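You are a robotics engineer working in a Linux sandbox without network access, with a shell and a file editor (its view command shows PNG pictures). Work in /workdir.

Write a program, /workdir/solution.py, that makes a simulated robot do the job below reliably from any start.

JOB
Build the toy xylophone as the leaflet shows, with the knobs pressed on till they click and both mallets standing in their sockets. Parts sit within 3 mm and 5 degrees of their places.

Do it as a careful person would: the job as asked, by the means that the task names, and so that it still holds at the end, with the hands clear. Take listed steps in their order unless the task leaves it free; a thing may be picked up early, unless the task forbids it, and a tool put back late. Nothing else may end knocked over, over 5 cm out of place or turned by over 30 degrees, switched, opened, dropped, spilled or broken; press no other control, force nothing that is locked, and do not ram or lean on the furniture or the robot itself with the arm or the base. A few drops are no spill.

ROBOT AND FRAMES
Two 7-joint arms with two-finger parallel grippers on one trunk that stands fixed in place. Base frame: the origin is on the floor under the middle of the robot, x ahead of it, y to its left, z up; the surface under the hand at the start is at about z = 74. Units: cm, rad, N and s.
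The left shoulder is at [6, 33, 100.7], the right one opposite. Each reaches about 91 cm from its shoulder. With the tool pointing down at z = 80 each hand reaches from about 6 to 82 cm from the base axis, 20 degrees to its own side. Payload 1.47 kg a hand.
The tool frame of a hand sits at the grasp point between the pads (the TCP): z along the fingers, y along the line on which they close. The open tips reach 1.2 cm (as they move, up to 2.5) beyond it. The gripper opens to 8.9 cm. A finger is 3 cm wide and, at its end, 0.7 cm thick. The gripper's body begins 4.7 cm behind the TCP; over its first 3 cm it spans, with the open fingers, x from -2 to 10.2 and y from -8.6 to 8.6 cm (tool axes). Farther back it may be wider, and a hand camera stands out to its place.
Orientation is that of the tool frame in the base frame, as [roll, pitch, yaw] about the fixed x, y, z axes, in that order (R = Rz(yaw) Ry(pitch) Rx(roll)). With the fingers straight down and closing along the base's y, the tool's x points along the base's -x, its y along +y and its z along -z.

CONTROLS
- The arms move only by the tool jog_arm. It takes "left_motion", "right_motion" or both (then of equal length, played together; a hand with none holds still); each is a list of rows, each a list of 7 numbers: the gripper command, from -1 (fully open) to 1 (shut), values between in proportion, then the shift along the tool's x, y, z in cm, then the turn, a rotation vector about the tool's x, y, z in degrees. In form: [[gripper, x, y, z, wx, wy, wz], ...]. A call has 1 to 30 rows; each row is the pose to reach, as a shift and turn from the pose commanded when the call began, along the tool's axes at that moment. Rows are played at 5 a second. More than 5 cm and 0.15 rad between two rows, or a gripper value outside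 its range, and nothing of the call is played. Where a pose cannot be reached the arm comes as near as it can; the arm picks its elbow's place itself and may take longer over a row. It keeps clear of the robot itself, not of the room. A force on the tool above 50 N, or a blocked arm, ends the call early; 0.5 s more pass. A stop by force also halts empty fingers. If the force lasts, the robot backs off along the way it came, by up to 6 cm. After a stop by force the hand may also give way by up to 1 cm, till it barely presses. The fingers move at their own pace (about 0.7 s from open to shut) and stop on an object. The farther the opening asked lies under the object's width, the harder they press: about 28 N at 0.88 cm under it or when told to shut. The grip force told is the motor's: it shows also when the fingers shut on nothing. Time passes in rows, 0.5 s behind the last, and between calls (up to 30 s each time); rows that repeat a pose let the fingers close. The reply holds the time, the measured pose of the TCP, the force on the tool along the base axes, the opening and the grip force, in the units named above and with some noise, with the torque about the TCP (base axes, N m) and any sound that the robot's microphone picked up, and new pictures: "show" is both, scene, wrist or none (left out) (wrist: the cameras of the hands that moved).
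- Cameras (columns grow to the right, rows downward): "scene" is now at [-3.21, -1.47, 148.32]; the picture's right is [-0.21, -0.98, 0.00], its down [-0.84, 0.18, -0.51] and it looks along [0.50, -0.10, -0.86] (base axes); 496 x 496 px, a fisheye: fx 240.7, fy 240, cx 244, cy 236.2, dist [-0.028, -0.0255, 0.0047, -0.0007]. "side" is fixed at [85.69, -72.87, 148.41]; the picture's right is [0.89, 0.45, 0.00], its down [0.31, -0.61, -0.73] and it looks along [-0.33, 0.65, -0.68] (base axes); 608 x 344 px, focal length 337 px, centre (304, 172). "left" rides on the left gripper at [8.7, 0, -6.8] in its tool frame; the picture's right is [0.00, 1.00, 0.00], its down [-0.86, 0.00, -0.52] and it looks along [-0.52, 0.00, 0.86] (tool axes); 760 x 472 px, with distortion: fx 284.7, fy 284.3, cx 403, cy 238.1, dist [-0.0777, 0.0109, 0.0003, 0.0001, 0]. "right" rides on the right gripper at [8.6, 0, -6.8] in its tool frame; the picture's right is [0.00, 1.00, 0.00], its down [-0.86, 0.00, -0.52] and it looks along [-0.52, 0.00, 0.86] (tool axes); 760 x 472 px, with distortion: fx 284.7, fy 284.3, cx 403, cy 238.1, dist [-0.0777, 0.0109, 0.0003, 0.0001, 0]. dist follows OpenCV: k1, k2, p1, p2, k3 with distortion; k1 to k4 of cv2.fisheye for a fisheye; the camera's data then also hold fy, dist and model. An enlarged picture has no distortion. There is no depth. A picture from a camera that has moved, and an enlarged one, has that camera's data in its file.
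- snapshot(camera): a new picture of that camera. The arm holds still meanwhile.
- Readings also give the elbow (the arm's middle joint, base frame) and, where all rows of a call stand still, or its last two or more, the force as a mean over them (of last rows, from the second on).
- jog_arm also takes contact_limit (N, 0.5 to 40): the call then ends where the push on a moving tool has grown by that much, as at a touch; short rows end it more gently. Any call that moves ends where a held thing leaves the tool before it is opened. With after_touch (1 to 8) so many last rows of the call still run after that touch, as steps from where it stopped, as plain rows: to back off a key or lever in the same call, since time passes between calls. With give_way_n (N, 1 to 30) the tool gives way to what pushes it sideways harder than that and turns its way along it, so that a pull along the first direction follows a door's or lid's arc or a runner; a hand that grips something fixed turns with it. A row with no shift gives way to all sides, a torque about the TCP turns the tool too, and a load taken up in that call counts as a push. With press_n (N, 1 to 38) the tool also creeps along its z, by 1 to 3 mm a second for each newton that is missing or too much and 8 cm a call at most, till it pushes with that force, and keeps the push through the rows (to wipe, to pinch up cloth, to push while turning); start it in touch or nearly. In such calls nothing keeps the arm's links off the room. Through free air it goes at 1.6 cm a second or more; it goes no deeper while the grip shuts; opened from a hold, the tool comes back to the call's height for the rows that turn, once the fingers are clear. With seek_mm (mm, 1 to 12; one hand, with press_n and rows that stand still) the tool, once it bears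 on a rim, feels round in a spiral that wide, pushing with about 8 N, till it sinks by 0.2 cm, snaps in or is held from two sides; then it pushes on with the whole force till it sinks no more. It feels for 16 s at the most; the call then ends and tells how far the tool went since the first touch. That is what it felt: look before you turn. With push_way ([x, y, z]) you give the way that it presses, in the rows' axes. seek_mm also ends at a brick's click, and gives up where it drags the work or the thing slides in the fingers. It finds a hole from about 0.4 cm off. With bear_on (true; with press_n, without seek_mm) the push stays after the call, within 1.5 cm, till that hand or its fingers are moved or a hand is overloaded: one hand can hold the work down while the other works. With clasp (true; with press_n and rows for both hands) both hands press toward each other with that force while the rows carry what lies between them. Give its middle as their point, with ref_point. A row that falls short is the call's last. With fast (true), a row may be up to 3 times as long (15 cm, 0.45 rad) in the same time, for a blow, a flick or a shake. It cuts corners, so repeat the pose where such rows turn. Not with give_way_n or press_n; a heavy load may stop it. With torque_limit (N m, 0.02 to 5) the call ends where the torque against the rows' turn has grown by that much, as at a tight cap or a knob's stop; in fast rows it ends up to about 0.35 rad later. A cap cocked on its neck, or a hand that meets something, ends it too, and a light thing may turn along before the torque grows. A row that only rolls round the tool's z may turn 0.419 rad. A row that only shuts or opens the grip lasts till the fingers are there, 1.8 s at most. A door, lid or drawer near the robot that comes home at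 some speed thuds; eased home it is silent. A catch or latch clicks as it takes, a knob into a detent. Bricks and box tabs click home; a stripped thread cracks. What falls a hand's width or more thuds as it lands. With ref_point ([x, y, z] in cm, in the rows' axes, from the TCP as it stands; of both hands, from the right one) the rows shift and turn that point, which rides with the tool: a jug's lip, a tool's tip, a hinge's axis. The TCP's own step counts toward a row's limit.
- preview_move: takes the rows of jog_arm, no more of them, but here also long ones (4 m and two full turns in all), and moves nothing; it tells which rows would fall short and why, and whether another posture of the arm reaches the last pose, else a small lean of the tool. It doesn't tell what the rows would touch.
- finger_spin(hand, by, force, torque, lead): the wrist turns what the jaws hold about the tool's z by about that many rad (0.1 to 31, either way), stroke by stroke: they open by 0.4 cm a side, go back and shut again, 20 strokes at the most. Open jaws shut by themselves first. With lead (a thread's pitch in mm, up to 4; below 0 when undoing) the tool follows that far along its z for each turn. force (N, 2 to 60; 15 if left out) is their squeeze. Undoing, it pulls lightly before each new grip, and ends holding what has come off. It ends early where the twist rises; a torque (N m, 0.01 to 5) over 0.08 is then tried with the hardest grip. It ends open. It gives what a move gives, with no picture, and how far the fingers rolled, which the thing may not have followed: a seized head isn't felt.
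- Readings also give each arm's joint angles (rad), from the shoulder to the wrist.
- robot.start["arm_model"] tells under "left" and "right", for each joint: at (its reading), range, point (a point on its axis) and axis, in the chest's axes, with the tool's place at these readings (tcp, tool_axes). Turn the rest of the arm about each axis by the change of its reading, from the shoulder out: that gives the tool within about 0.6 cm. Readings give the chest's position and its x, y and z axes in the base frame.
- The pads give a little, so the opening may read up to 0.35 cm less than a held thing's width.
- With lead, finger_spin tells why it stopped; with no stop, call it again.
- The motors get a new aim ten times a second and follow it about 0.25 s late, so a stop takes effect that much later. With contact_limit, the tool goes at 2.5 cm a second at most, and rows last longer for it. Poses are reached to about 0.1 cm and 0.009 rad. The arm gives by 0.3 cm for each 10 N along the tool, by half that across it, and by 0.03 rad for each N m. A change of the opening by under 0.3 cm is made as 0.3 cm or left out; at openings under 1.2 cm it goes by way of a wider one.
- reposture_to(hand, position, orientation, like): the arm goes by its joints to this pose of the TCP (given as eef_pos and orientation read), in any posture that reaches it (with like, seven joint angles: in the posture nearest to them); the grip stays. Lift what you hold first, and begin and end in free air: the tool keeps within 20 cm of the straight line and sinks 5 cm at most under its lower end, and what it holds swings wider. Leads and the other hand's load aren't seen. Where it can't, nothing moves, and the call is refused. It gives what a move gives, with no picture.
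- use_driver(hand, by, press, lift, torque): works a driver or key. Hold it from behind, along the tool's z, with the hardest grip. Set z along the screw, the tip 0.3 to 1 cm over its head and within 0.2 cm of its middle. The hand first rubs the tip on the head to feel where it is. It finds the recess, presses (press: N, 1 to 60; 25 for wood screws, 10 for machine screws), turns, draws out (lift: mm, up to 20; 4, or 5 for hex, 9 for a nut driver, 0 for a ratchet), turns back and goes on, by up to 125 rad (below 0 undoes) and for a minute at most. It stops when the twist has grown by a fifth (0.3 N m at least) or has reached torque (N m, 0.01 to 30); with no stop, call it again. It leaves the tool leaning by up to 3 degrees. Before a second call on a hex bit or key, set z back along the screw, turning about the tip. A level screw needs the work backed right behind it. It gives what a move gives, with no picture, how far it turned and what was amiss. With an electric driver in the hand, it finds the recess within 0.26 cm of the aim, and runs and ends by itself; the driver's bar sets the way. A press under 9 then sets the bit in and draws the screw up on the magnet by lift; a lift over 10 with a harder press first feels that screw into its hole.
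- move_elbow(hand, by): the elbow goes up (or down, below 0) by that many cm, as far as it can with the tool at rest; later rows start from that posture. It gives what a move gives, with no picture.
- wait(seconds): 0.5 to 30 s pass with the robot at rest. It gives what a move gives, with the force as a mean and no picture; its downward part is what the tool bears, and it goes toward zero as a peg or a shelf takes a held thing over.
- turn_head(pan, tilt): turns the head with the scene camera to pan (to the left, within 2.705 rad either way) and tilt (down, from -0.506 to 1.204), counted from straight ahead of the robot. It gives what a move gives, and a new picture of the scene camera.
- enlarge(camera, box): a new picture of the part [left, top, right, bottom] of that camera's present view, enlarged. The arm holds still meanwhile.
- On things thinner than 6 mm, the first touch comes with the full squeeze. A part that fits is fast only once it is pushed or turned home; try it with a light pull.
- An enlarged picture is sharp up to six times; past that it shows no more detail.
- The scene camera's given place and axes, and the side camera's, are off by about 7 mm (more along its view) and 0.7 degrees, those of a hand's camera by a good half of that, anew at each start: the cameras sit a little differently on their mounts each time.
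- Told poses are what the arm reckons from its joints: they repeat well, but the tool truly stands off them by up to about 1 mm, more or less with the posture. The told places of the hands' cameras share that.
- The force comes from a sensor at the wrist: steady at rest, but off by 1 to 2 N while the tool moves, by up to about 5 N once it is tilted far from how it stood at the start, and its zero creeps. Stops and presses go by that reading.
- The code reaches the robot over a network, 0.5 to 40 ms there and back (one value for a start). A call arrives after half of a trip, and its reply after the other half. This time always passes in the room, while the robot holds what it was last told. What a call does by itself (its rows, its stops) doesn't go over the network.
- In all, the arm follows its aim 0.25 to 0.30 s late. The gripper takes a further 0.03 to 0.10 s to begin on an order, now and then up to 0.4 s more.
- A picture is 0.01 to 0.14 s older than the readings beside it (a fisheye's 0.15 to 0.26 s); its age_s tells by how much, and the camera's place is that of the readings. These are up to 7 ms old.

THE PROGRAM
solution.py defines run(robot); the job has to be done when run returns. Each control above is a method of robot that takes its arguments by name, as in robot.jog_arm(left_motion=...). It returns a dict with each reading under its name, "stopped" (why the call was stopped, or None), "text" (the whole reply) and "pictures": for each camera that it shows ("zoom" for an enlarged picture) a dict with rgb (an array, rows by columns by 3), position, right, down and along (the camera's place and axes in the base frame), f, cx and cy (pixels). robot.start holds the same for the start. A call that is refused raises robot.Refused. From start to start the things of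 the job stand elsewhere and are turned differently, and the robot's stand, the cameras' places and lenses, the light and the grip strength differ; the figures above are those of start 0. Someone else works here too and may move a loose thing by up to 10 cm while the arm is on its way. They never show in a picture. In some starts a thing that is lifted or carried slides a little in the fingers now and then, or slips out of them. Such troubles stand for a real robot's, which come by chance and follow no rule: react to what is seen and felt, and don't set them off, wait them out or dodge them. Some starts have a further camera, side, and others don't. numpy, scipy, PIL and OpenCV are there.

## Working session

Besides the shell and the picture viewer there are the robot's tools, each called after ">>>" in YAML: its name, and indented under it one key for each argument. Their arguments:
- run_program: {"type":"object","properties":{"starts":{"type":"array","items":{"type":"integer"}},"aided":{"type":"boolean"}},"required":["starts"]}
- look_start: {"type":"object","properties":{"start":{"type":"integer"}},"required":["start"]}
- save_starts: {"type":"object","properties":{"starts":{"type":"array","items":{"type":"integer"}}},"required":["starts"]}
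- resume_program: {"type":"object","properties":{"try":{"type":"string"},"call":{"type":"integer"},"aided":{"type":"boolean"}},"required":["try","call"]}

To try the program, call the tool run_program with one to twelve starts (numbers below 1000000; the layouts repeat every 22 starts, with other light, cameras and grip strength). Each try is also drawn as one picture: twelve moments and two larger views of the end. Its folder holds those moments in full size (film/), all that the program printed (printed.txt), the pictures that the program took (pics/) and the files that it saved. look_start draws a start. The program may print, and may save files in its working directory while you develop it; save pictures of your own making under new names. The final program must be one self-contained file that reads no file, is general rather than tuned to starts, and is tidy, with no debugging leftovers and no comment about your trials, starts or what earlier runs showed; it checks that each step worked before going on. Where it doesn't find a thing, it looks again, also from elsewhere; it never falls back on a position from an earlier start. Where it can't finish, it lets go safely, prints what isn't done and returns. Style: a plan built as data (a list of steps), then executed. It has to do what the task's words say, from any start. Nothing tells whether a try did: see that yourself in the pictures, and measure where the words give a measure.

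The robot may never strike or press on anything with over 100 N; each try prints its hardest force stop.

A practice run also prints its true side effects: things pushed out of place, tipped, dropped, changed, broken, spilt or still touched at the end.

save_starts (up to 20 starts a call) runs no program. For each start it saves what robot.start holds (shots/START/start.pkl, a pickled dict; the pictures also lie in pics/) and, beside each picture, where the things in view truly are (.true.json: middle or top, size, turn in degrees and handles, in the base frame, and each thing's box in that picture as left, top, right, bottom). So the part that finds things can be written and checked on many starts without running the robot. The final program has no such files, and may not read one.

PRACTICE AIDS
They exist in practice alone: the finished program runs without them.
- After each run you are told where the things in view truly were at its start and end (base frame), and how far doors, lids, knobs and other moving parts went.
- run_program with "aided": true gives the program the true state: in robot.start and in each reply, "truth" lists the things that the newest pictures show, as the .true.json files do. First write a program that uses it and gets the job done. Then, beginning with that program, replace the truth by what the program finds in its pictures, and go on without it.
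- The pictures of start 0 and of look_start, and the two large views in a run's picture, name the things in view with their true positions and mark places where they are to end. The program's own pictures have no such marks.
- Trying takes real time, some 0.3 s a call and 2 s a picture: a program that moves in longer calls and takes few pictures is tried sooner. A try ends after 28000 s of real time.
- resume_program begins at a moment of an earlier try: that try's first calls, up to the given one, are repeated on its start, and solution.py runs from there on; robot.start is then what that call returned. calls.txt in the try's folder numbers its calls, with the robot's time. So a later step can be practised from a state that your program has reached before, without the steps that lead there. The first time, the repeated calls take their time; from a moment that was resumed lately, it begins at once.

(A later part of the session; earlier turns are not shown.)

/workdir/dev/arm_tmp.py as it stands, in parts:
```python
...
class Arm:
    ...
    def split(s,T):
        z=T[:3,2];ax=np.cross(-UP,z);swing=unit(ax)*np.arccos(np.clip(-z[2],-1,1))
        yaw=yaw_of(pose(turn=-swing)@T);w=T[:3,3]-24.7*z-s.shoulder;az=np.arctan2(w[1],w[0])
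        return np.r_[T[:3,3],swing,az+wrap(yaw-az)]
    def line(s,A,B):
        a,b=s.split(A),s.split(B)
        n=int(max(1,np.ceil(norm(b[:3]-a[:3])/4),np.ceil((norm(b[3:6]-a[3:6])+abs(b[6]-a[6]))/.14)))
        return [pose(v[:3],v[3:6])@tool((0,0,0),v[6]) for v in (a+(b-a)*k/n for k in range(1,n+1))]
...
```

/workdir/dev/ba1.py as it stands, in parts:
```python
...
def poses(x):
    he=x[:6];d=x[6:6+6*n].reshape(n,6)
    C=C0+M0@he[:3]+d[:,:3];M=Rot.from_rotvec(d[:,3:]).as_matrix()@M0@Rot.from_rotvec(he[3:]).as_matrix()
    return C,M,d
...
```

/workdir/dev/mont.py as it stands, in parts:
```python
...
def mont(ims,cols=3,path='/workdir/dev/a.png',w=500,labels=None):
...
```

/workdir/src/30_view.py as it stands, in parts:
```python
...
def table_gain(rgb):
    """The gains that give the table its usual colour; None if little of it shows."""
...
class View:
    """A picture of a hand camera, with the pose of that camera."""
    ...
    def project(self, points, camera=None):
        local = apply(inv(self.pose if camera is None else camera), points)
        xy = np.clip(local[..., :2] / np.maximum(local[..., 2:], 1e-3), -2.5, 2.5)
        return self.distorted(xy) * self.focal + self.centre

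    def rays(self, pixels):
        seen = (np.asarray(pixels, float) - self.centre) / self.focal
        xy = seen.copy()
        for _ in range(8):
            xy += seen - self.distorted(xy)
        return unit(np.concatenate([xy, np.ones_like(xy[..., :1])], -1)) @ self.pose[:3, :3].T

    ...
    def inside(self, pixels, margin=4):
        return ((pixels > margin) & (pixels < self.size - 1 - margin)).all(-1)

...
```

View /workdir/dev/b.png

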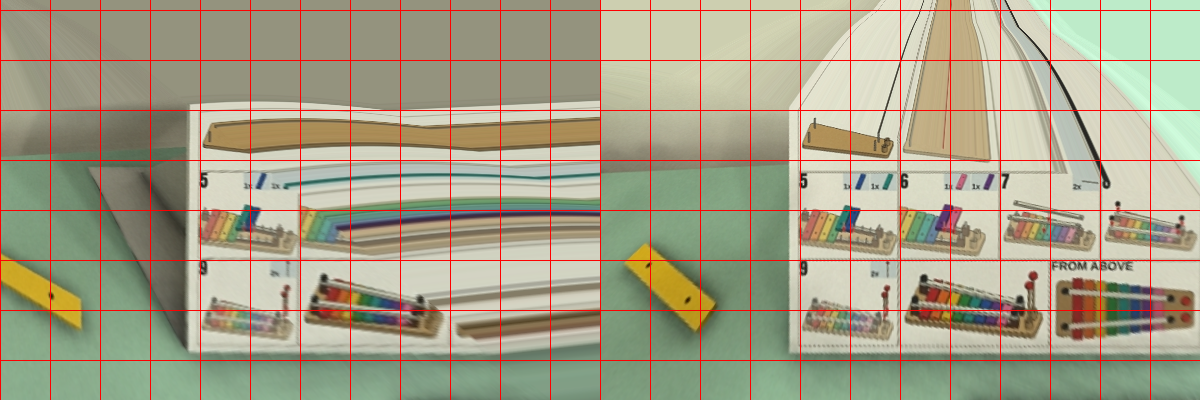

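View /workdir/dev/a.png

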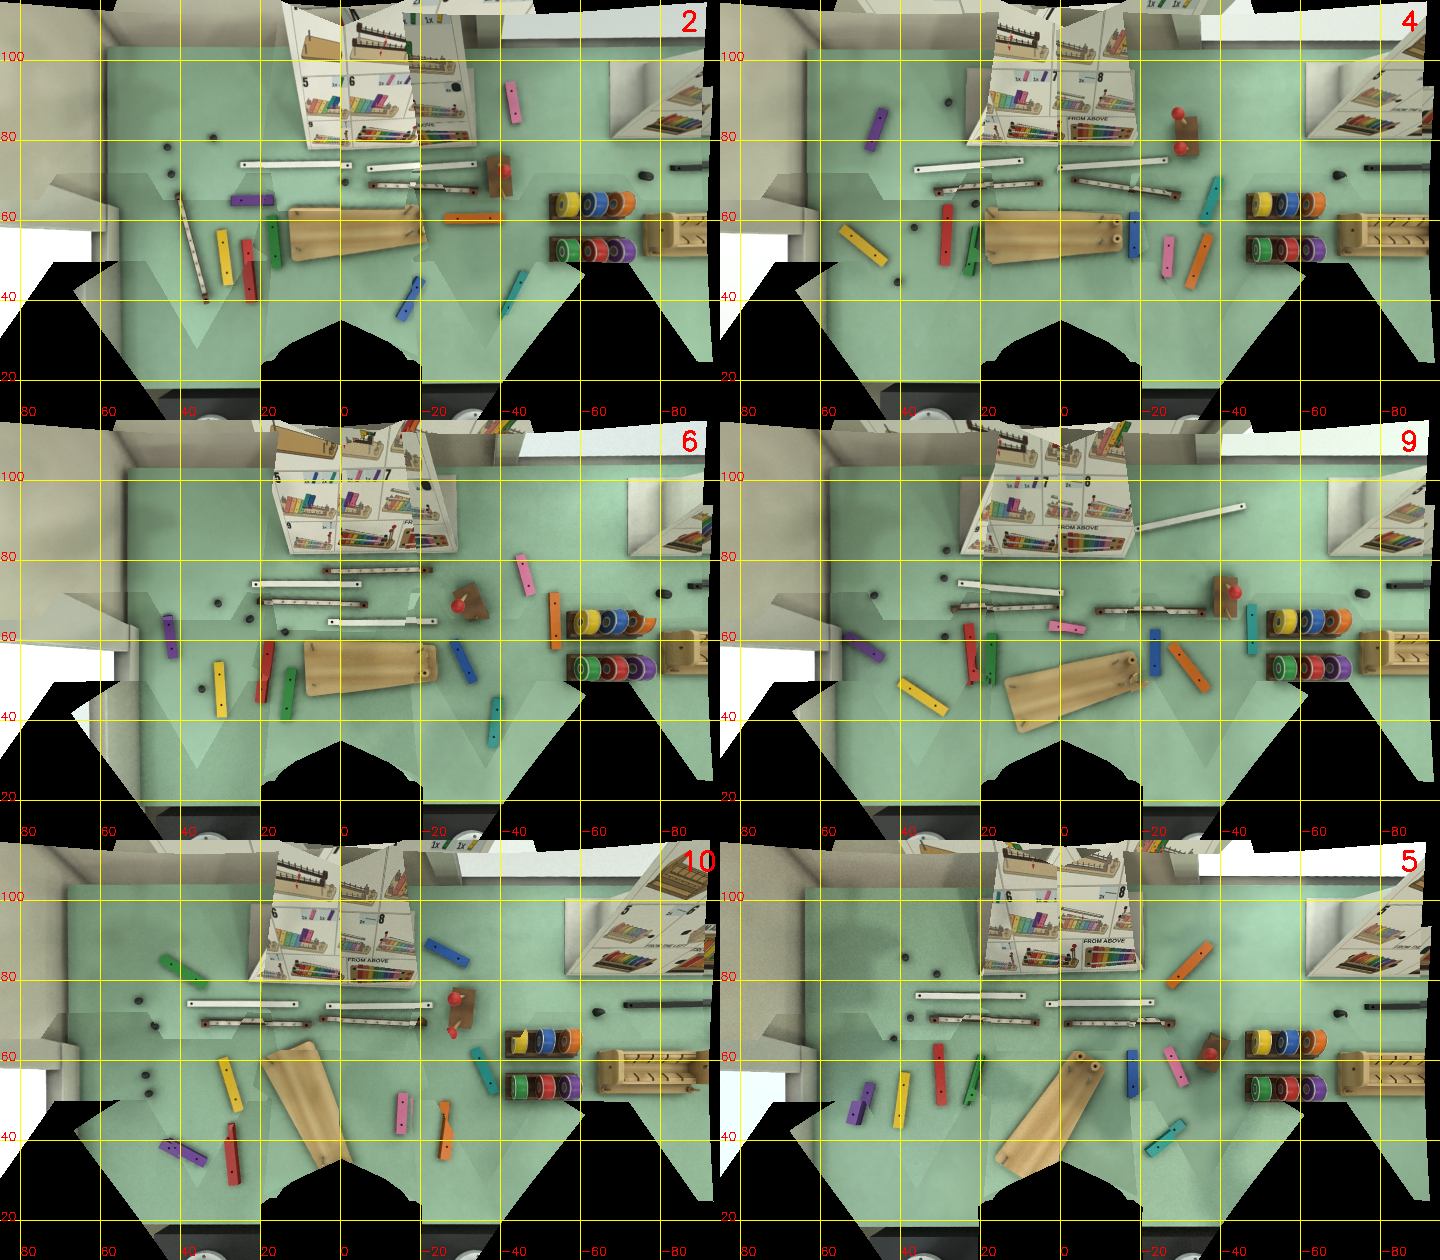

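```bash
cd /workdir
cat > src/00_head.py <<'E'
"""Builds the toy xylophone of the leaflet: rails, bars, keeper strips, knobs, mallets.

Lengths are in cm and angles in rad. A pose is a 4 x 4 matrix. The parts are found by
fitting their outlines to the pictures of the hand cameras, which are calibrated first.
"""
import functools
import itertools
from dataclasses import dataclass

import cv2
import numpy as np
from scipy import ndimage
from scipy.spatial import ConvexHull, cKDTree
from scipy.spatial.transform import Rotation

TABLE_Z = 74.0
UP = np.array([0.0, 0.0, 1.0])
DEG = np.pi / 180
SIDES = (1, -1)


class Trouble(Exception):
    """Something did not go as planned."""


# ---------------------------------------------------------------- poses

def pose(at=(0, 0, 0), turn=(0, 0, 0)):
    """The pose with this place and this rotation vector."""
    T = np.eye(4)
    T[:3, :3] = cv2.Rodrigues(np.array(turn, float))[0]
    T[:3, 3] = at
    return T


def upright(x, y, z, yaw=0.0):
    return pose((x, y, z), (0, 0, yaw))


def spun(yaw):
    return pose(turn=(0, 0, yaw))


def tool(at, yaw, pitch=0.0, roll=0.0):
    """A tool that points down, its camera toward yaw; pitch swings the tips that way."""
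    return (upright(*at, yaw) @ pose(turn=(np.pi, 0, 0)) @ pose(turn=(0, pitch, 0))
            @ pose(turn=(roll, 0, 0)))


def tool_angles(T):
    """Yaw, pitch and roll of a tool."""
    return np.array([yaw_of(T), np.arcsin(T[2, 0]), np.arctan2(-T[2, 1], -T[2, 2])])


def inv(T):
    out = np.eye(4)
    out[:3, :3] = T[:3, :3].T
    out[:3, 3] = -T[:3, :3].T @ T[:3, 3]
    return out


def apply(T, points):
    return np.asarray(points, float) @ T[:3, :3].T + T[:3, 3]


def rotvec(R):
    return Rotation.from_matrix(R[:3, :3]).as_rotvec()


def twist(T):
    """Shift and rotation vector of a pose, as six numbers."""
    return np.r_[T[:3, 3], rotvec(T)]


def shifted(T, by):
    """T moved along the base axes."""
    return pose(by) @ T


def raised(T, by):
    return shifted(T, by * UP)


def yaw_of(T):
    return np.arctan2(T[1, 0], T[0, 0])


def wrap(angle):
    return (angle + np.pi) % (2 * np.pi) - np.pi


def norm(v, axis=None):
    return np.linalg.norm(v, axis=axis)


def unit(v):
    return v / np.maximum(np.linalg.norm(v, axis=-1, keepdims=True), 1e-12)


def blend(A, B, s):
    """The pose at the share s of the way from A to B."""
    T = A @ pose(turn=s * rotvec(inv(A) @ B))
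    T[:3, 3] = (1 - s) * A[:3, 3] + s * B[:3, 3]
    return T


def apart(A, B):
    """Distance and angle between two poses."""
    return norm(A[:3, 3] - B[:3, 3]), norm(rotvec(inv(A) @ B))


def grid(*axes):
    """All combinations of these coordinates, as an array of points."""
    return np.stack(np.meshgrid(*axes, indexing="ij"), -1).reshape(-1, len(axes))


E
cat > src/10_solid.py <<'E'
# ---------------------------------------------------------------- solids

class Solid:
    """A convex body of one material."""

    def __init__(self, material, points):
        hull = ConvexHull(points)
        self.material, self.points = material, np.asarray(points, float)
        self.planes = np.unique(hull.equations.round(6), axis=0)
        self.centre = (self.points.min(0) + self.points.max(0)) / 2
        self.radius = norm(self.points - self.centre, 1).max()
        face, corner = np.nonzero(hull.neighbors > np.arange(len(hull.neighbors))[:, None])
        ends = np.stack([hull.simplices[face, (corner + k) % 3] for k in (1, 2)], 1)
        sides = hull.equations[np.stack([face, hull.neighbors[face, corner]], 1)]
        crease = norm(sides[:, 0] - sides[:, 1], 1) > 1e-5
        self.edges, self.sides = self.points[ends[crease]], sides[crease]

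    def moved(self, T):
        return Solid(self.material, apply(T, self.points))

    def outline(self, eye):
        """The edges that form the outline, as seen from a point."""
        facing = self.sides[..., :3] @ eye + self.sides[..., 3] > 0
        return self.edges[facing[:, 0] != facing[:, 1]]

    def hit(self, eye, rays):
        """How far each unit ray from the eye runs till it enters the body."""
        depth = np.full(len(rays), np.inf)
        to_centre = self.centre - eye
        near = np.nonzero(to_centre @ to_centre - (rays @ to_centre) ** 2 < self.radius ** 2)[0]
        if len(near):
            slope = rays[near] @ self.planes[:, :3].T
            slope[np.abs(slope) < 1e-9] = 1e-9
            t = -(self.planes[:, :3] @ eye + self.planes[:, 3]) / slope
            enter = np.where(slope < 0, t, 0).max(1)
            leave = np.where(slope > 0, t, np.inf).min(1)
            depth[near] = np.where(enter < leave, enter, np.inf)
        return depth

    def distance(self, points):
        """A lower bound for the distance of each point from the body, below 0 inside."""
        return (points @ self.planes[:, :3].T + self.planes[:, 3]).max(-1)

    @functools.cached_property
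    def skin(self):
        """Points spread over the surface."""
        step = np.clip(self.radius / 20, 0.45, 1.0)
        points = grid(*(np.linspace(a, b, int((b - a) / step) + 2)
                        for a, b in zip(self.points.min(0), self.points.max(0))))
        outside = points @ self.planes[:, :3].T + self.planes[:, 3]
        nearest, by = outside.argmax(1), outside.max(1)
        onto = points - by[:, None] * self.planes[nearest, :3]
        return onto[np.abs(by) < step / 2]


def box(material, xs, ys, zs):
    return Solid(material, grid(xs, ys, zs))


def ring(x, y, z, radius, sides):
    a = np.arange(sides) * 2 * np.pi / sides
    radius *= 2 / (1 + np.cos(np.pi / sides))
    return np.c_[x + radius * np.cos(a), y + radius * np.sin(a), np.full(sides, z)]


def lathe(material, x, y, profile, sides=20):
    """A turned body round an upright axis; the profile lists (radius, height)."""
    return Solid(material, np.concatenate([ring(x, y, z, r, sides) for r, z in profile]))


def cast(scene, eye, rays):
    """Depth and material of what each ray meets first; a scene lists (pose, solids)."""
    depth, material = np.full(len(rays), np.inf), np.full(len(rays), "table", "U8")
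    for T, solids in scene:
        own_eye, own_rays = apply(inv(T), eye), rays @ T[:3, :3]
        for solid in solids:
            t = solid.hit(own_eye, own_rays)
            nearer = t < depth
            depth[nearer], material[nearer] = t[nearer], solid.material
    return depth, material


E
cat > src/20_kit.py <<'E'
# ---------------------------------------------------------------- the kit and the plan

PLATE_TOP, FELT_TOP, SOCKET_TOP, PIN_TOP = 1.6, 2.9, 4.2, 4.45
BLOCK_TOP, KEEPER_TOP, POST_TOP = 4.5, 5.5, 6.5
POSTS = np.array([(-14.5, 4.347), (11.1, 2.581)])
SOCKET = (14.7, 2.0)
BAR_COLOURS = ("red", "orange", "yellow", "green", "teal", "blue", "purple", "pink")


@dataclass(eq=False)
class Kind:
    """A sort of thing: its shape, the colours it is found by, and how it is gripped."""
    name: str
    solids: list
    paints: tuple
    count: int = 1
    turns: int = 2              # how many turns about its z leave it as it was
    width: float = 0.0          # between the pads
    grip: tuple = (0.0, 0.0)    # the heights between which the pads lie on it
    offsets: tuple = (0.0,)     # grip places along it, the best first

    @functools.cached_property
    def bounds(self):
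        points = np.concatenate([solid.points for solid in self.solids])
        return np.array([points.min(0), points.max(0)])

    @property
    def round(self):
        return self.turns > 2


@dataclass(eq=False)
class Thing:
    kind: Kind
    pose: np.ndarray
    solids: list

    @property
    def place(self):
        return self.pose[:3, 3]

    @property
    def skin(self):
        return apply(self.pose, np.concatenate([solid.skin for solid in self.solids]))


def hole(x, y, z, radius, material="black"):
    return lathe(material, x, y, [(radius, z - 0.01), (radius, z + 0.003)], 14)


def base_solids():
    corners = [(-15.46, 5.67), (15.46, 3.28)]
    solids = [Solid("wood", np.concatenate([ring(x, s * y, z, 1.2, 32) for x, y in corners
                                            for s in SIDES for z in (0.3, PLATE_TOP)]))]
    post = [(0.3, PLATE_TOP), (0.3, POST_TOP - 0.4), (0.13, POST_TOP)]
    for s in SIDES:
        solids += [lathe("steel", x, s * y, post) for x, y in POSTS]
        solids += [lathe("wood", SOCKET[0], s * SOCKET[1], [(1.0, PLATE_TOP), (1.0, SOCKET_TOP)])]
    return solids


def rail_solids():
    solids = [box("brown", (-11.87, 11.87), (-0.69, 0.69), (0, 1.15)),
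              box("white", (-11.87, 11.87), (-0.5, 0.5), (1.15, 1.3))]
    for s in SIDES:
        solids += [box("brown", (s * 11.87, s * 13.84), (-0.69, 0.69), (0, 2.9)),
                   hole(s * 12.83, 0, 2.9, 0.35)]
    pin = [(0.2, 1.3), (0.2, 2.5), (0.08, 2.85)]
    return solids + [lathe("steel", (k - 3.5) * 2.807, 0, pin, 10) for k in range(8)]


def strip_solids(material, length, width, holes_at, hole_radius):
    return ([box(material, (-length / 2, length / 2), (-width / 2, width / 2), (0, 1))]
            + [hole(s * holes_at, 0, 1, hole_radius) for s in SIDES])


def knob_solids():
    dome = [(0.2 + 0.7 * np.cos(a), 1.1 + 0.6 * np.sin(a)) for a in np.linspace(0, np.pi / 2, 5)]
    return [lathe("black", 0, 0, [(0.9, 0)] + dome)]


def mallet_solids():
    head = [(1.1 * np.cos(a), 13.9 + 1.1 * np.sin(a)) for a in np.linspace(-1.45, 1.45, 11)]
    return [lathe("red", 0, 0, head), lathe("wood", 0, 0, [(0.3, 0), (0.3, 13)], 14)]


def bar_kind(colour, length):
    return Kind(f"{colour} bar", strip_solids(colour, length, 2.4, 0.276 * length, 0.275),
                (colour,), width=2.4, grip=(0.25, 1.0), offsets=(0, -2, 2, -4, 4))


LONG_GRIPS = (4.5, 6, 3, 1.5, 0, -2, -4, 7.5, -6)
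BASE = Kind("base", base_solids(), ("wood",), turns=1)
RAIL = Kind("rail", rail_solids(), ("brown", "white", "steel", "black"), count=2, width=1.38,
            grip=(0.2, 1.15), offsets=LONG_GRIPS)
BARS = [bar_kind(colour, 15 - 0.7 * k) for k, colour in enumerate(BAR_COLOURS)]
KEEPER = Kind("keeper strip", strip_solids("white", 27.68, 1.38, 12.83, 0.35), ("white",),
              count=2, width=1.38, grip=(0.2, 1.0), offsets=LONG_GRIPS)
KNOB = Kind("knob", knob_solids(), ("black",), count=4, turns=18, width=1.8, grip=(0.2, 1.2))
MALLET = Kind("mallet", mallet_solids(), ("red",), count=2, turns=18, width=2.2, grip=(12.6, 15.2))
HOLDER = Kind("mallet holder", [box("brown", (-4.5, 4.5), (-2.6, 2.6), (0, 4))], ("brown",))
LEAFLET = Kind("leaflet", [Solid("white", [(x, s * 21.2, z) for s in SIDES for x, z in
                                           ((0, 0), (17, 29), (19.5, 29), (19.5, 0))])], ("white",))
PARTS = [RAIL, *BARS, KEEPER, KNOB, MALLET]


@dataclass(frozen=True, eq=False)
class Step:
    """Parts of one kind go into these seats, given in the frame of the base."""
    kind: Kind
    seats: list
    entry: float            # the height at which the part meets its posts, pins or socket
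    release: float          # the height at which the fingers let go of it
    click: bool = False     # it has to be pressed till it clicks


def strip_seats(z):
    (x, y), (dx, dy) = POSTS.mean(0), POSTS[1] - POSTS[0]
    return [upright(x, s * y, z, s * np.arctan2(dy, dx)) for s in SIDES]


PLAN = [
    Step(RAIL, strip_seats(PLATE_TOP), POST_TOP, PLATE_TOP + 0.2),
    *(Step(bar, [upright(-11.5 + 2.8 * k, 0, FELT_TOP, np.pi / 2)], PIN_TOP, FELT_TOP + 0.88)
      for k, bar in enumerate(BARS)),
    Step(KEEPER, strip_seats(BLOCK_TOP), POST_TOP, BLOCK_TOP + 0.2),
    Step(KNOB, [upright(x, s * y, KEEPER_TOP) for x, y in POSTS for s in SIDES],
         POST_TOP, KEEPER_TOP, click=True),
    Step(MALLET, [upright(SOCKET[0], s * SOCKET[1], PLATE_TOP) for s in SIDES],
         SOCKET_TOP, PLATE_TOP + 0.3),
]


# ---------------------------------------------------------------- the hand

OPEN = 8.88
CAMERA = pose((8.66, 0, -6.73), (0, -31.1 * DEG, 0)) @ spun(np.pi / 2)
HAND_BODY = [
    Solid("hand", [*grid((-2.3, 2.6), (-5.1, 5.1), [-4.7]), *grid((-3.5, 3.7), (-5, 5), [-12]),
                   *grid((-3.7, 3.7), (-4.4, 4.4), [-15.5])]),
    box("hand", (-5.7, -3), (-1.9, 1.9), (-12.1, -8.1)),
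    lathe("hand", 0, 0, [(4.6, -15), (4.6, -20)], 12),
]
CAMERA_BODY = [
    Solid("hand", [(x, s * 1.4, z) for s in SIDES for x, z in
                   ((7.4, -7.8), (9.9, -6.5), (11.2, -8.7), (8.9, -10), (3.6, -12.9), (3.6, -11.4))]),
]


def tip_of(gap):
    """How far the fingertips reach beyond the TCP."""
    return np.sqrt(5.5 ** 2 - (gap / 2 - 0.9) ** 2) - 3.02


@functools.lru_cache(maxsize=None)
def finger_solids(gap):
    half, tip = gap / 2, tip_of(gap)
    knuckle = np.interp(gap, (0, 2.5, OPEN), (5.3, 6.5, 8.8)), -3.7 - 0.35 * gap
    link = [(half, tip - 4.1), (half + 1.5, tip - 4.1), knuckle, (5, -5 - 0.45 * gap), (1.5, -4.7)]
    solids = []
    for s in SIDES:
        solids += [box("finger", (-1.5, 1.5), (s * half, s * (half + 0.68)), (tip - 4.2, tip)),
                   box("finger", (-1.25, 1.25), (s * (half + 0.6), s * (half + 1.35)),
                       (tip - 4.7, tip - 1.1)),
                   Solid("hand", [(x, s * y, z) for x in (-1.55, 1.55) for y, z in link])]
    return solids


def hand_solids(gap):
    return finger_solids(round(gap, 1)) + HAND_BODY


E
cat > src/50_arm.py <<'E'
# ---------------------------------------------------------------- the arms

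STRETCH = 64.9          # from the shoulder to the wrist, at the most
WRIST_BACK, WRIST_SIDE = 24.7, 7.6


class Chain:
    """The kinematics and the bulk of one arm."""

    def __init__(self, model, chest):
        self.at, self.limits = np.array(model["at"]), np.array(model["range"])
        self.points = apply(chest, model["point"])
        self.axes = unit(np.array(model["axis"])) @ chest[:3, :3].T
        home = pose(model["tcp"])
        home[:3, :3] = Rotation.from_matrix(np.array(model["tool_axes"]).T).as_matrix()
        self.home, self.shoulder = chest @ home, self.points[0]

    def forward(self, q):
        """A point on each joint's axis, those axes, and the pose of the tool."""
        T, points, axes = np.eye(4), np.empty((7, 3)), np.empty((7, 3))
        for k, (point, axis) in enumerate(zip(self.points, self.axes)):
            points[k], axes[k] = T[:3, :3] @ point + T[:3, 3], T[:3, :3] @ axis
            turn = pose(turn=axis * (q[k] - self.at[k]))
            turn[:3, 3] = point - turn[:3, :3] @ point
            T = T @ turn
        return points, axes, T @ self.home

    def follow(self, q, goal, rounds=12):
        """The joints after the least motion to a pose; None if it is out of reach."""
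        for _ in range(rounds):
            points, axes, T = self.forward(q)
            error = np.r_[(goal[:3, 3] - T[:3, 3]) / 100,
                          cv2.Rodrigues(goal[:3, :3] @ T[:3, :3].T)[0].ravel()]
            if norm(error[:3]) < 5e-4 and norm(error[3:]) < 3e-3:
                free = (q > self.limits[:, 0] + 0.1) & (q < self.limits[:, 1] - 0.1)
                return q if free.all() else None
            J = np.r_[np.cross(axes, T[:3, 3] - points).T / 100, axes.T]
            step = J.T @ np.linalg.solve(J @ J.T + 2e-5 * np.eye(6), error)
            q = q + step / max(1, norm(step) / 0.4)
        return None

    def balls(self, q):
        """Balls (x, y, z, radius) that hold the links."""
        points, axes, T = self.forward(q)
        shoulder, upper, elbow, wrist = points[[1, 2, 3, 5]]
        back = axes[4] * (axes[4] @ (elbow - wrist))
        flange = T[:3, 3] - WRIST_BACK * T[:3, 2]
        balls = [(*(shoulder + s * (upper - shoulder)), 6.5) for s in (0.3, 0.6, 0.9)]
        balls += [(*(wrist + s * back), 4.6) for s in np.linspace(0, 0.8, 9)]
        for s in SIDES:
            balls += [(*(elbow + s * 6.5 * axes[3]), 5.5),
                      (*(wrist + 0.9 * back + s * 6 * axes[3]), 5.3),
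                      (*(wrist + 0.72 * back + s * 3 * axes[3]), 5),
                      (*(wrist + s * 4.5 * axes[5]), 4.6),
                      (*(wrist + 0.18 * back + s * 3.5 * axes[5]), 4.4)]
        balls += [(*(flange + s * T[:3, 2]), 4.6) for s in (-1, 3)]
        return np.array(balls + [(*((flange + wrist) / 2), 4.6)])


E
cat > dev/load.py <<'E'
import pickle,sys,glob,time,json
sys.path.insert(0,'/workdir/dev');from mont import mont
exec(compile(''.join(open(f).read() for f in sorted(glob.glob('/workdir/src/*.py'))),'solution','exec'))
np.set_printoptions(precision=2,suppress=True,linewidth=200)
E
cat > dev/armv.py <<'E'
exec(open('dev/load.py').read())
def draw(v,ch,q,gap,S):
    im=cv2.resize(v.rgb,None,fx=S,fy=S,interpolation=cv2.INTER_CUBIC)
    for b in ch.balls(q):
        d=b[:3]-v.eye;u=unit(np.cross(d,UP));w=unit(np.cross(d,u));a=np.linspace(0,6.3,30)[:,None]
        if d@v.pose[:3,2]<8: continue
        cv2.polylines(im,[(v.project(b[:3]+b[3]*(np.cos(a)*u+np.sin(a)*w))*S).astype(np.int32)],False,(255,0,0),1)
    T=ch.forward(q)[2]
    for s in hand_solids(gap)+CAMERA_BODY:
        for e in s.outline(apply(inv(T),v.eye)):
            p=(v.project(apply(T,e))*S).astype(int);cv2.line(im,tuple(p[0]),tuple(p[1]),(0,0,255),1)
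    return im
s=pickle.load(open('shots/0/start.pkl','rb'));print([k for k in s if not k.startswith(('left_','right_'))])
chest=pose(s['chest position']);chest[:3,:3]=np.array(s['chest axes']).T
log=pickle.load(open('runs/009_start0/log.pkl','rb'));M=pose([-.34,-.05,-.14],np.radians([.12,-.28,.01]))
ims=[]
tag,p,T,gap,q=log[0];ims.append(draw(View(p,1,M),Chain(s['arm_model']['left'],chest),q,gap,2)[250:,450:1400])
n=0
for st in range(22):
    s=pickle.load(open(f'shots/{st}/start.pkl','rb'))
    if 'side' in s['pictures'] and n<3:
        v=View(s['pictures']['side'],1,np.eye(4));n+=1;print(st,v.eye)
        ims.append(np.minimum(*[draw(v,Chain(s['arm_model'][h],chest),s[h+'_joint angles'],8.88,2) for h in('left','right')]))
mont(ims,cols=2,w=900)
E
python3 dev/armv.py
```

```text
['stopped', 'text', 'time_s', 'chest position', 'chest axes', 'head pan, tilt', 'pictures', 'arm_model']
0 [ 85.69 -72.87 148.41]
1 [ 67.92 -53.64 168.92]
2 [   5.6  -107.81  229.16]
```

View /workdir/dev/a.png

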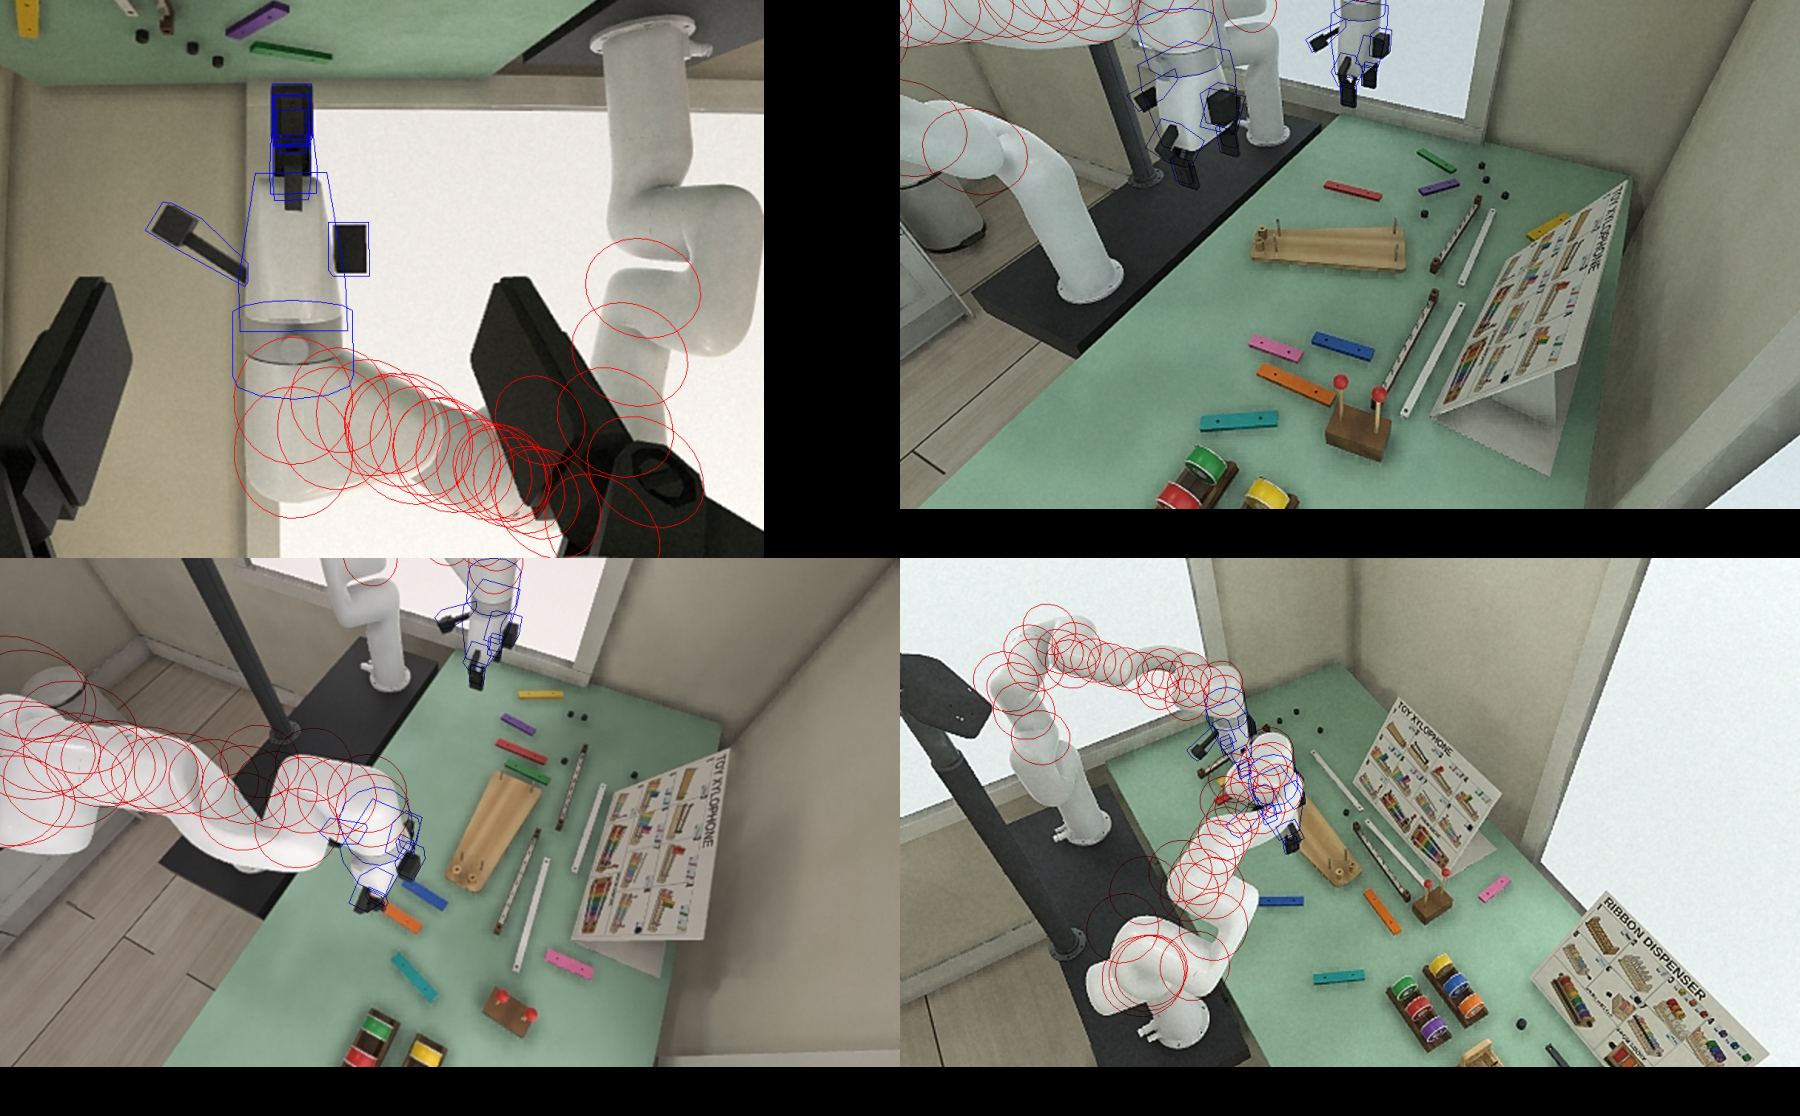

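```bash
cd /workdir && python3 - <<'E'
import re
s=open('src/50_arm.py').read()
a=s.index('        balls = [(*(shoulder');b=s.index('        return np.array(balls')
s=s[:a]+'''        knuckle, joint = self.outward * axes[3], self.outward * axes[5]
        balls = [(*(shoulder + s * (upper - shoulder)), 6.0) for s in (0.3, 0.6, 0.9)]
        balls += [(*elbow, 5.8), (*(elbow + 7 * knuckle), 5.3), (*wrist, 4.6),
                  (*((flange + wrist) / 2), 4.6), (*(flange - T[:3, 2]), 4.6),
                  (*(flange + 3 * T[:3, 2]), 4.6)]
        balls += [(*(wrist + s * back + out * knuckle), 4.8)
                  for s, out in ((0.92, 7), (0.8, 5.5), (0.7, 2.5), (0.6, 0), (0.5, 0))]
        balls += [(*(wrist + s * back + out * joint), 4.4)
                  for s, out in ((0.4, 0.5), (0.3, 2.5), (0.2, 5.5), (0.1, 7), (0, 7))]
        return np.array(balls)


'''
s=s.replace("self.home, self.shoulder = chest @ home, self.points[0]","self.home, self.shoulder = chest @ home, self.points[0]\n        self.outward = np.sign(self.shoulder[1])")
open('src/50_arm.py','w').write(s)
E
cat > dev/armv2.py <<'E'
exec(open('dev/armv.py').read().split("s=pickle")[0])
ims=[]
for st in range(22):
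    s=pickle.load(open(f'shots/{st}/start.pkl','rb'))
    chest=pose(s['chest position']);chest[:3,:3]=np.array(s['chest axes']).T
    if 'side' in s['pictures']:
        v=View(s['pictures']['side'],1,np.eye(4));C={h:Chain(s['arm_model'][h],chest) for h in('left','right')}
        px=np.concatenate([v.project(C[h].balls(s[h+'_joint angles'])[:,:3]) for h in C])
        print(st,v.eye,v.inside(px).mean(),v.size)
        if v.inside(px).mean()>.8:
            im=np.minimum(*[draw(v,C[h],s[h+'_joint angles'],8.88,3) for h in C]);a=np.maximum(0,(px.min(0)-30)*3).astype(int);b=((px.max(0)+30)*3).astype(int)
            ims.append(im[a[1]:b[1],a[0]:b[0]])
mont(ims[:6],cols=2,w=800)
E
python3 dev/armv2.py
```

```text
0 [ 85.69 -72.87 148.41] 0.05263157894736842 [608 344]
1 [ 67.92 -53.64 168.92] 0.47368421052631576 [608 344]
2 [   5.6  -107.81  229.16] 1.0 [608 344]
3 [ 80.19 -66.86 160.33] 0.5526315789473685 [608 344]
4 [ 96.87 -80.83 182.39] 0.6052631578947368 [608 344]
5 [ 25.83 -90.12 117.09] 0.0 [608 344]
6 [ 77.04 -64.54 168.85] 0.42105263157894735 [608 344]
7 [ 95.97 -77.61 142.72] 0.02631578947368421 [608 344]
8 [ 19.67 -86.32 189.07] 0.8947368421052632 [608 344]
9 [ 95.23 -80.02 148.95] 0.5 [608 344]
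10 [ 73.89 -50.11 172.64] 0.6052631578947368 [608 344]
11 [ 92.6  -53.21 150.2 ] 0.13157894736842105 [608 344]
12 [ 23.68 -90.96 114.98] 0.0 [608 344]
13 [  5.53 -43.29 156.74] 0.6578947368421053 [608 344]
14 [ 36.64 -59.75 178.97] 0.7631578947368421 [608 344]
15 [ 29.09 -86.63 143.39] 0.3684210526315789 [608 344]
16 [ 39.62 -63.72 167.09] 0.3684210526315789 [608 344]
17 [ 78.85 -73.92 154.4 ] 0.5789473684210527 [608 344]
18 [ 85.37 -73.96 153.63] 0.15789473684210525 [608 344]
19 [ 68.4  -80.82 163.98] 0.631578947368421 [608 344]
20 [ 26.96 -60.22 165.01] 0.8157894736842105 [608 344]
21 [ 65.56 -78.26 157.04] 0.3157894736842105 [608 344]
```

View /workdir/dev/a.png

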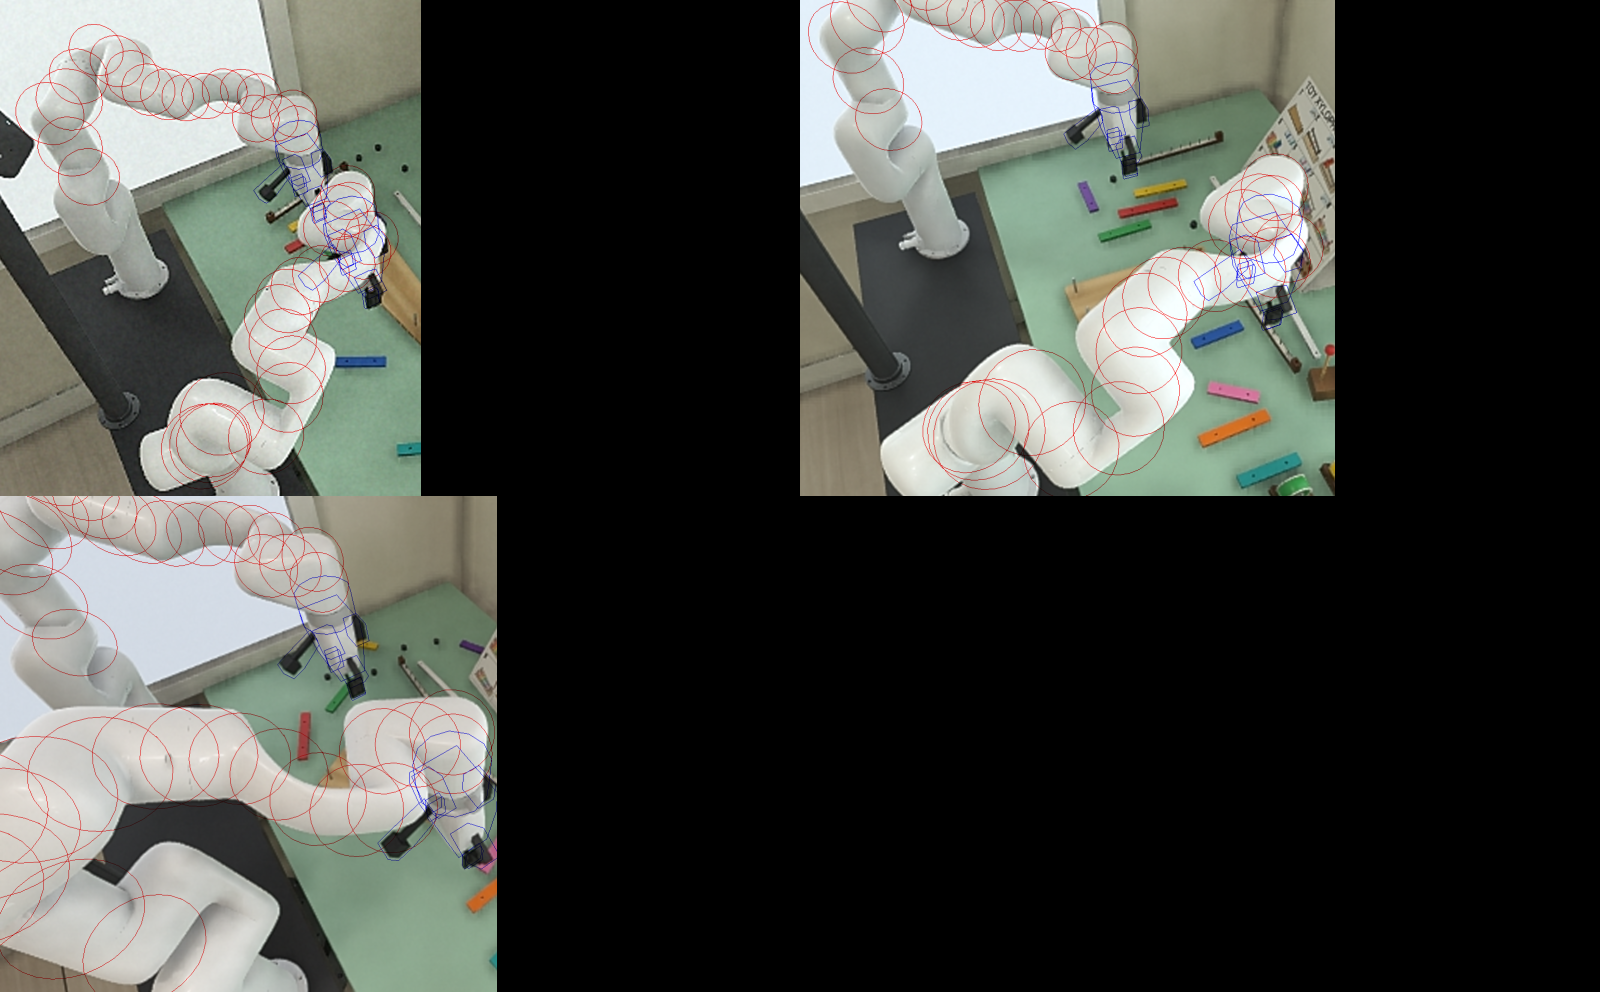

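```bash
cd /workdir && python3 - <<'E'
s=open('src/50_arm.py').read()
s=s.replace("balls += [(*elbow, 5.8), (*(elbow + 7 * knuckle), 5.3), (*wrist, 4.6),\n                  (*((flange + wrist) / 2), 4.6), (*(flange - T[:3, 2]), 4.6),","balls += [(*elbow, 5.8), (*(elbow + 7.5 * knuckle), 5.8), (*wrist, 5.0),\n                  (*((flange + wrist) / 2), 4.8), (*(flange - T[:3, 2]), 5.0),")
s=s.replace("""out * knuckle), 4.8)
                  for s, out in ((0.92, 7), (0.8, 5.5), (0.7, 2.5), (0.6, 0), (0.5, 0))]""","""out * knuckle), 5.2)
                  for s, out in ((0.88, 8), (0.78, 7), (0.72, 2), (0.6, 0), (0.5, 0))]""")
open('src/50_arm.py','w').write(s)
E
cat > dev/gain.py <<'E'
exec(open('dev/load.py').read())
for f in('006_start0','008_start4','008_start7'):
    log=pickle.load(open(f'runs/{f}/log.pkl','rb'))
    for h in('left','right'):
        ps=[(l[2] if isinstance(l,tuple) else l['pic']) for l in log if (l[1] if isinstance(l,tuple) else l['side'])==h]
        ps=[p for p in ps if 'dist' in p]
        G=np.array([g for g in(table_gain(p['rgb']) for p in ps) if g is not None]);print(f,h,len(ps),G[:,1],(G[:,0]/G[:,1]).std().round(3),(G[:,2]/G[:,1]).std().round(3))
print({k:v for k,v in ps[0].items() if k!='rgb'})
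print(open(glob.glob('shots/9/pics/*scene*.true.json')[0]).read()[:900])
E
python3 dev/gain.py; ls shots/9/pics runs/008_start9
```

```text
006_start0 left 14 [0.95 1.01 1.01 0.97 1.01 0.92 0.9  1.14 1.14 1.06 1.06 1.   0.94 0.94] 0.007 0.012
006_start0 right 3 [1.27 1.15 1.24] 0.009 0.01
008_start4 left 7 [1.31 1.23 1.14 0.97 0.97 0.97 1.01] 0.01 0.016
008_start4 right 7 [1.   1.06 1.08 1.08 1.   1.04 1.13] 0.004 0.003
008_start7 left 7 [1.35 1.37 1.31 1.11 1.1  1.02 0.99] 0.006 0.009
008_start7 right 7 [0.88 1.01 1.13 1.06 1.14 0.96 1.02] 0.005 0.005
{'position': array([ 56.02, -36.06, 113.97]), 'right': array([-0., -1., -0.]), 'down': array([-1.,  0.,  0.]), 'along': array([-0.,  0., -1.]), 'f': 284.7, 'cx': 403.0, 'cy': 238.1, 'fy': 284.3, 'dist': array([-0.08,  0.01,  0.  ,  0.  ,  0.  ]), 'model': 'radial', 'age_s': 0.022}
{"time_s": 0.0, "things": [{"name": "xylophone base", "centre": [48.3, -3.1, 77.2], "size": [33.4, 13.8, 6.5], "yaw": -74.0, "tilt": 0, "foot_top_z": [74.0, 80.5], "box": [219, 270, 311, 313]}, {"name": "brown rail", "centre": [68.1, 14.5, 75.5], "size": [27.7, 1.4, 2.9], "yaw": -88.0, "tilt": 0, "foot_top_z": [74.0, 76.9], "box": [194, 243, 258, 251]}, {"name": "brown rail", "centre": [67.2, -22.5, 75.5], "size": [27.7, 1.4, 2.9], "yaw": -90.0, "tilt": 0, "foot_top_z": [74.0, 76.9], "box": [280, 247, 343, 258]}, {"name": "red bar", "centre": [56.1, 23.2, 74.5], "size": [2.4, 15.0, 1.0], "yaw": -85.0, "tilt": 0, "foot_top_z": [74.0, 75.0], "box": [195, 254, 206, 285]}, {"name": "orange bar", "centre": [53.0, -32.4, 74.5], "size": [2.4, 14.3, 1.0], "yaw": -52.0, "tilt": 0, "foot_top_z": [74.0, 75.0], "box": [323, 268, 353, 297]}, {"name": "yellow bar", "centre": [45.6, 35.3, 74.5], "size"
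runs/008_start9:
calls.txt
film
film.png
log.pkl
pics
printed.txt
solution.py

shots/9/pics:
000_left.json
000_left.png
000_left.true.json
000_right.json
000_right.png
000_right.true.json
000_scene.json
000_scene.png
000_scene.true.json
000_side.json
000_side.png
000_side.true.json
```

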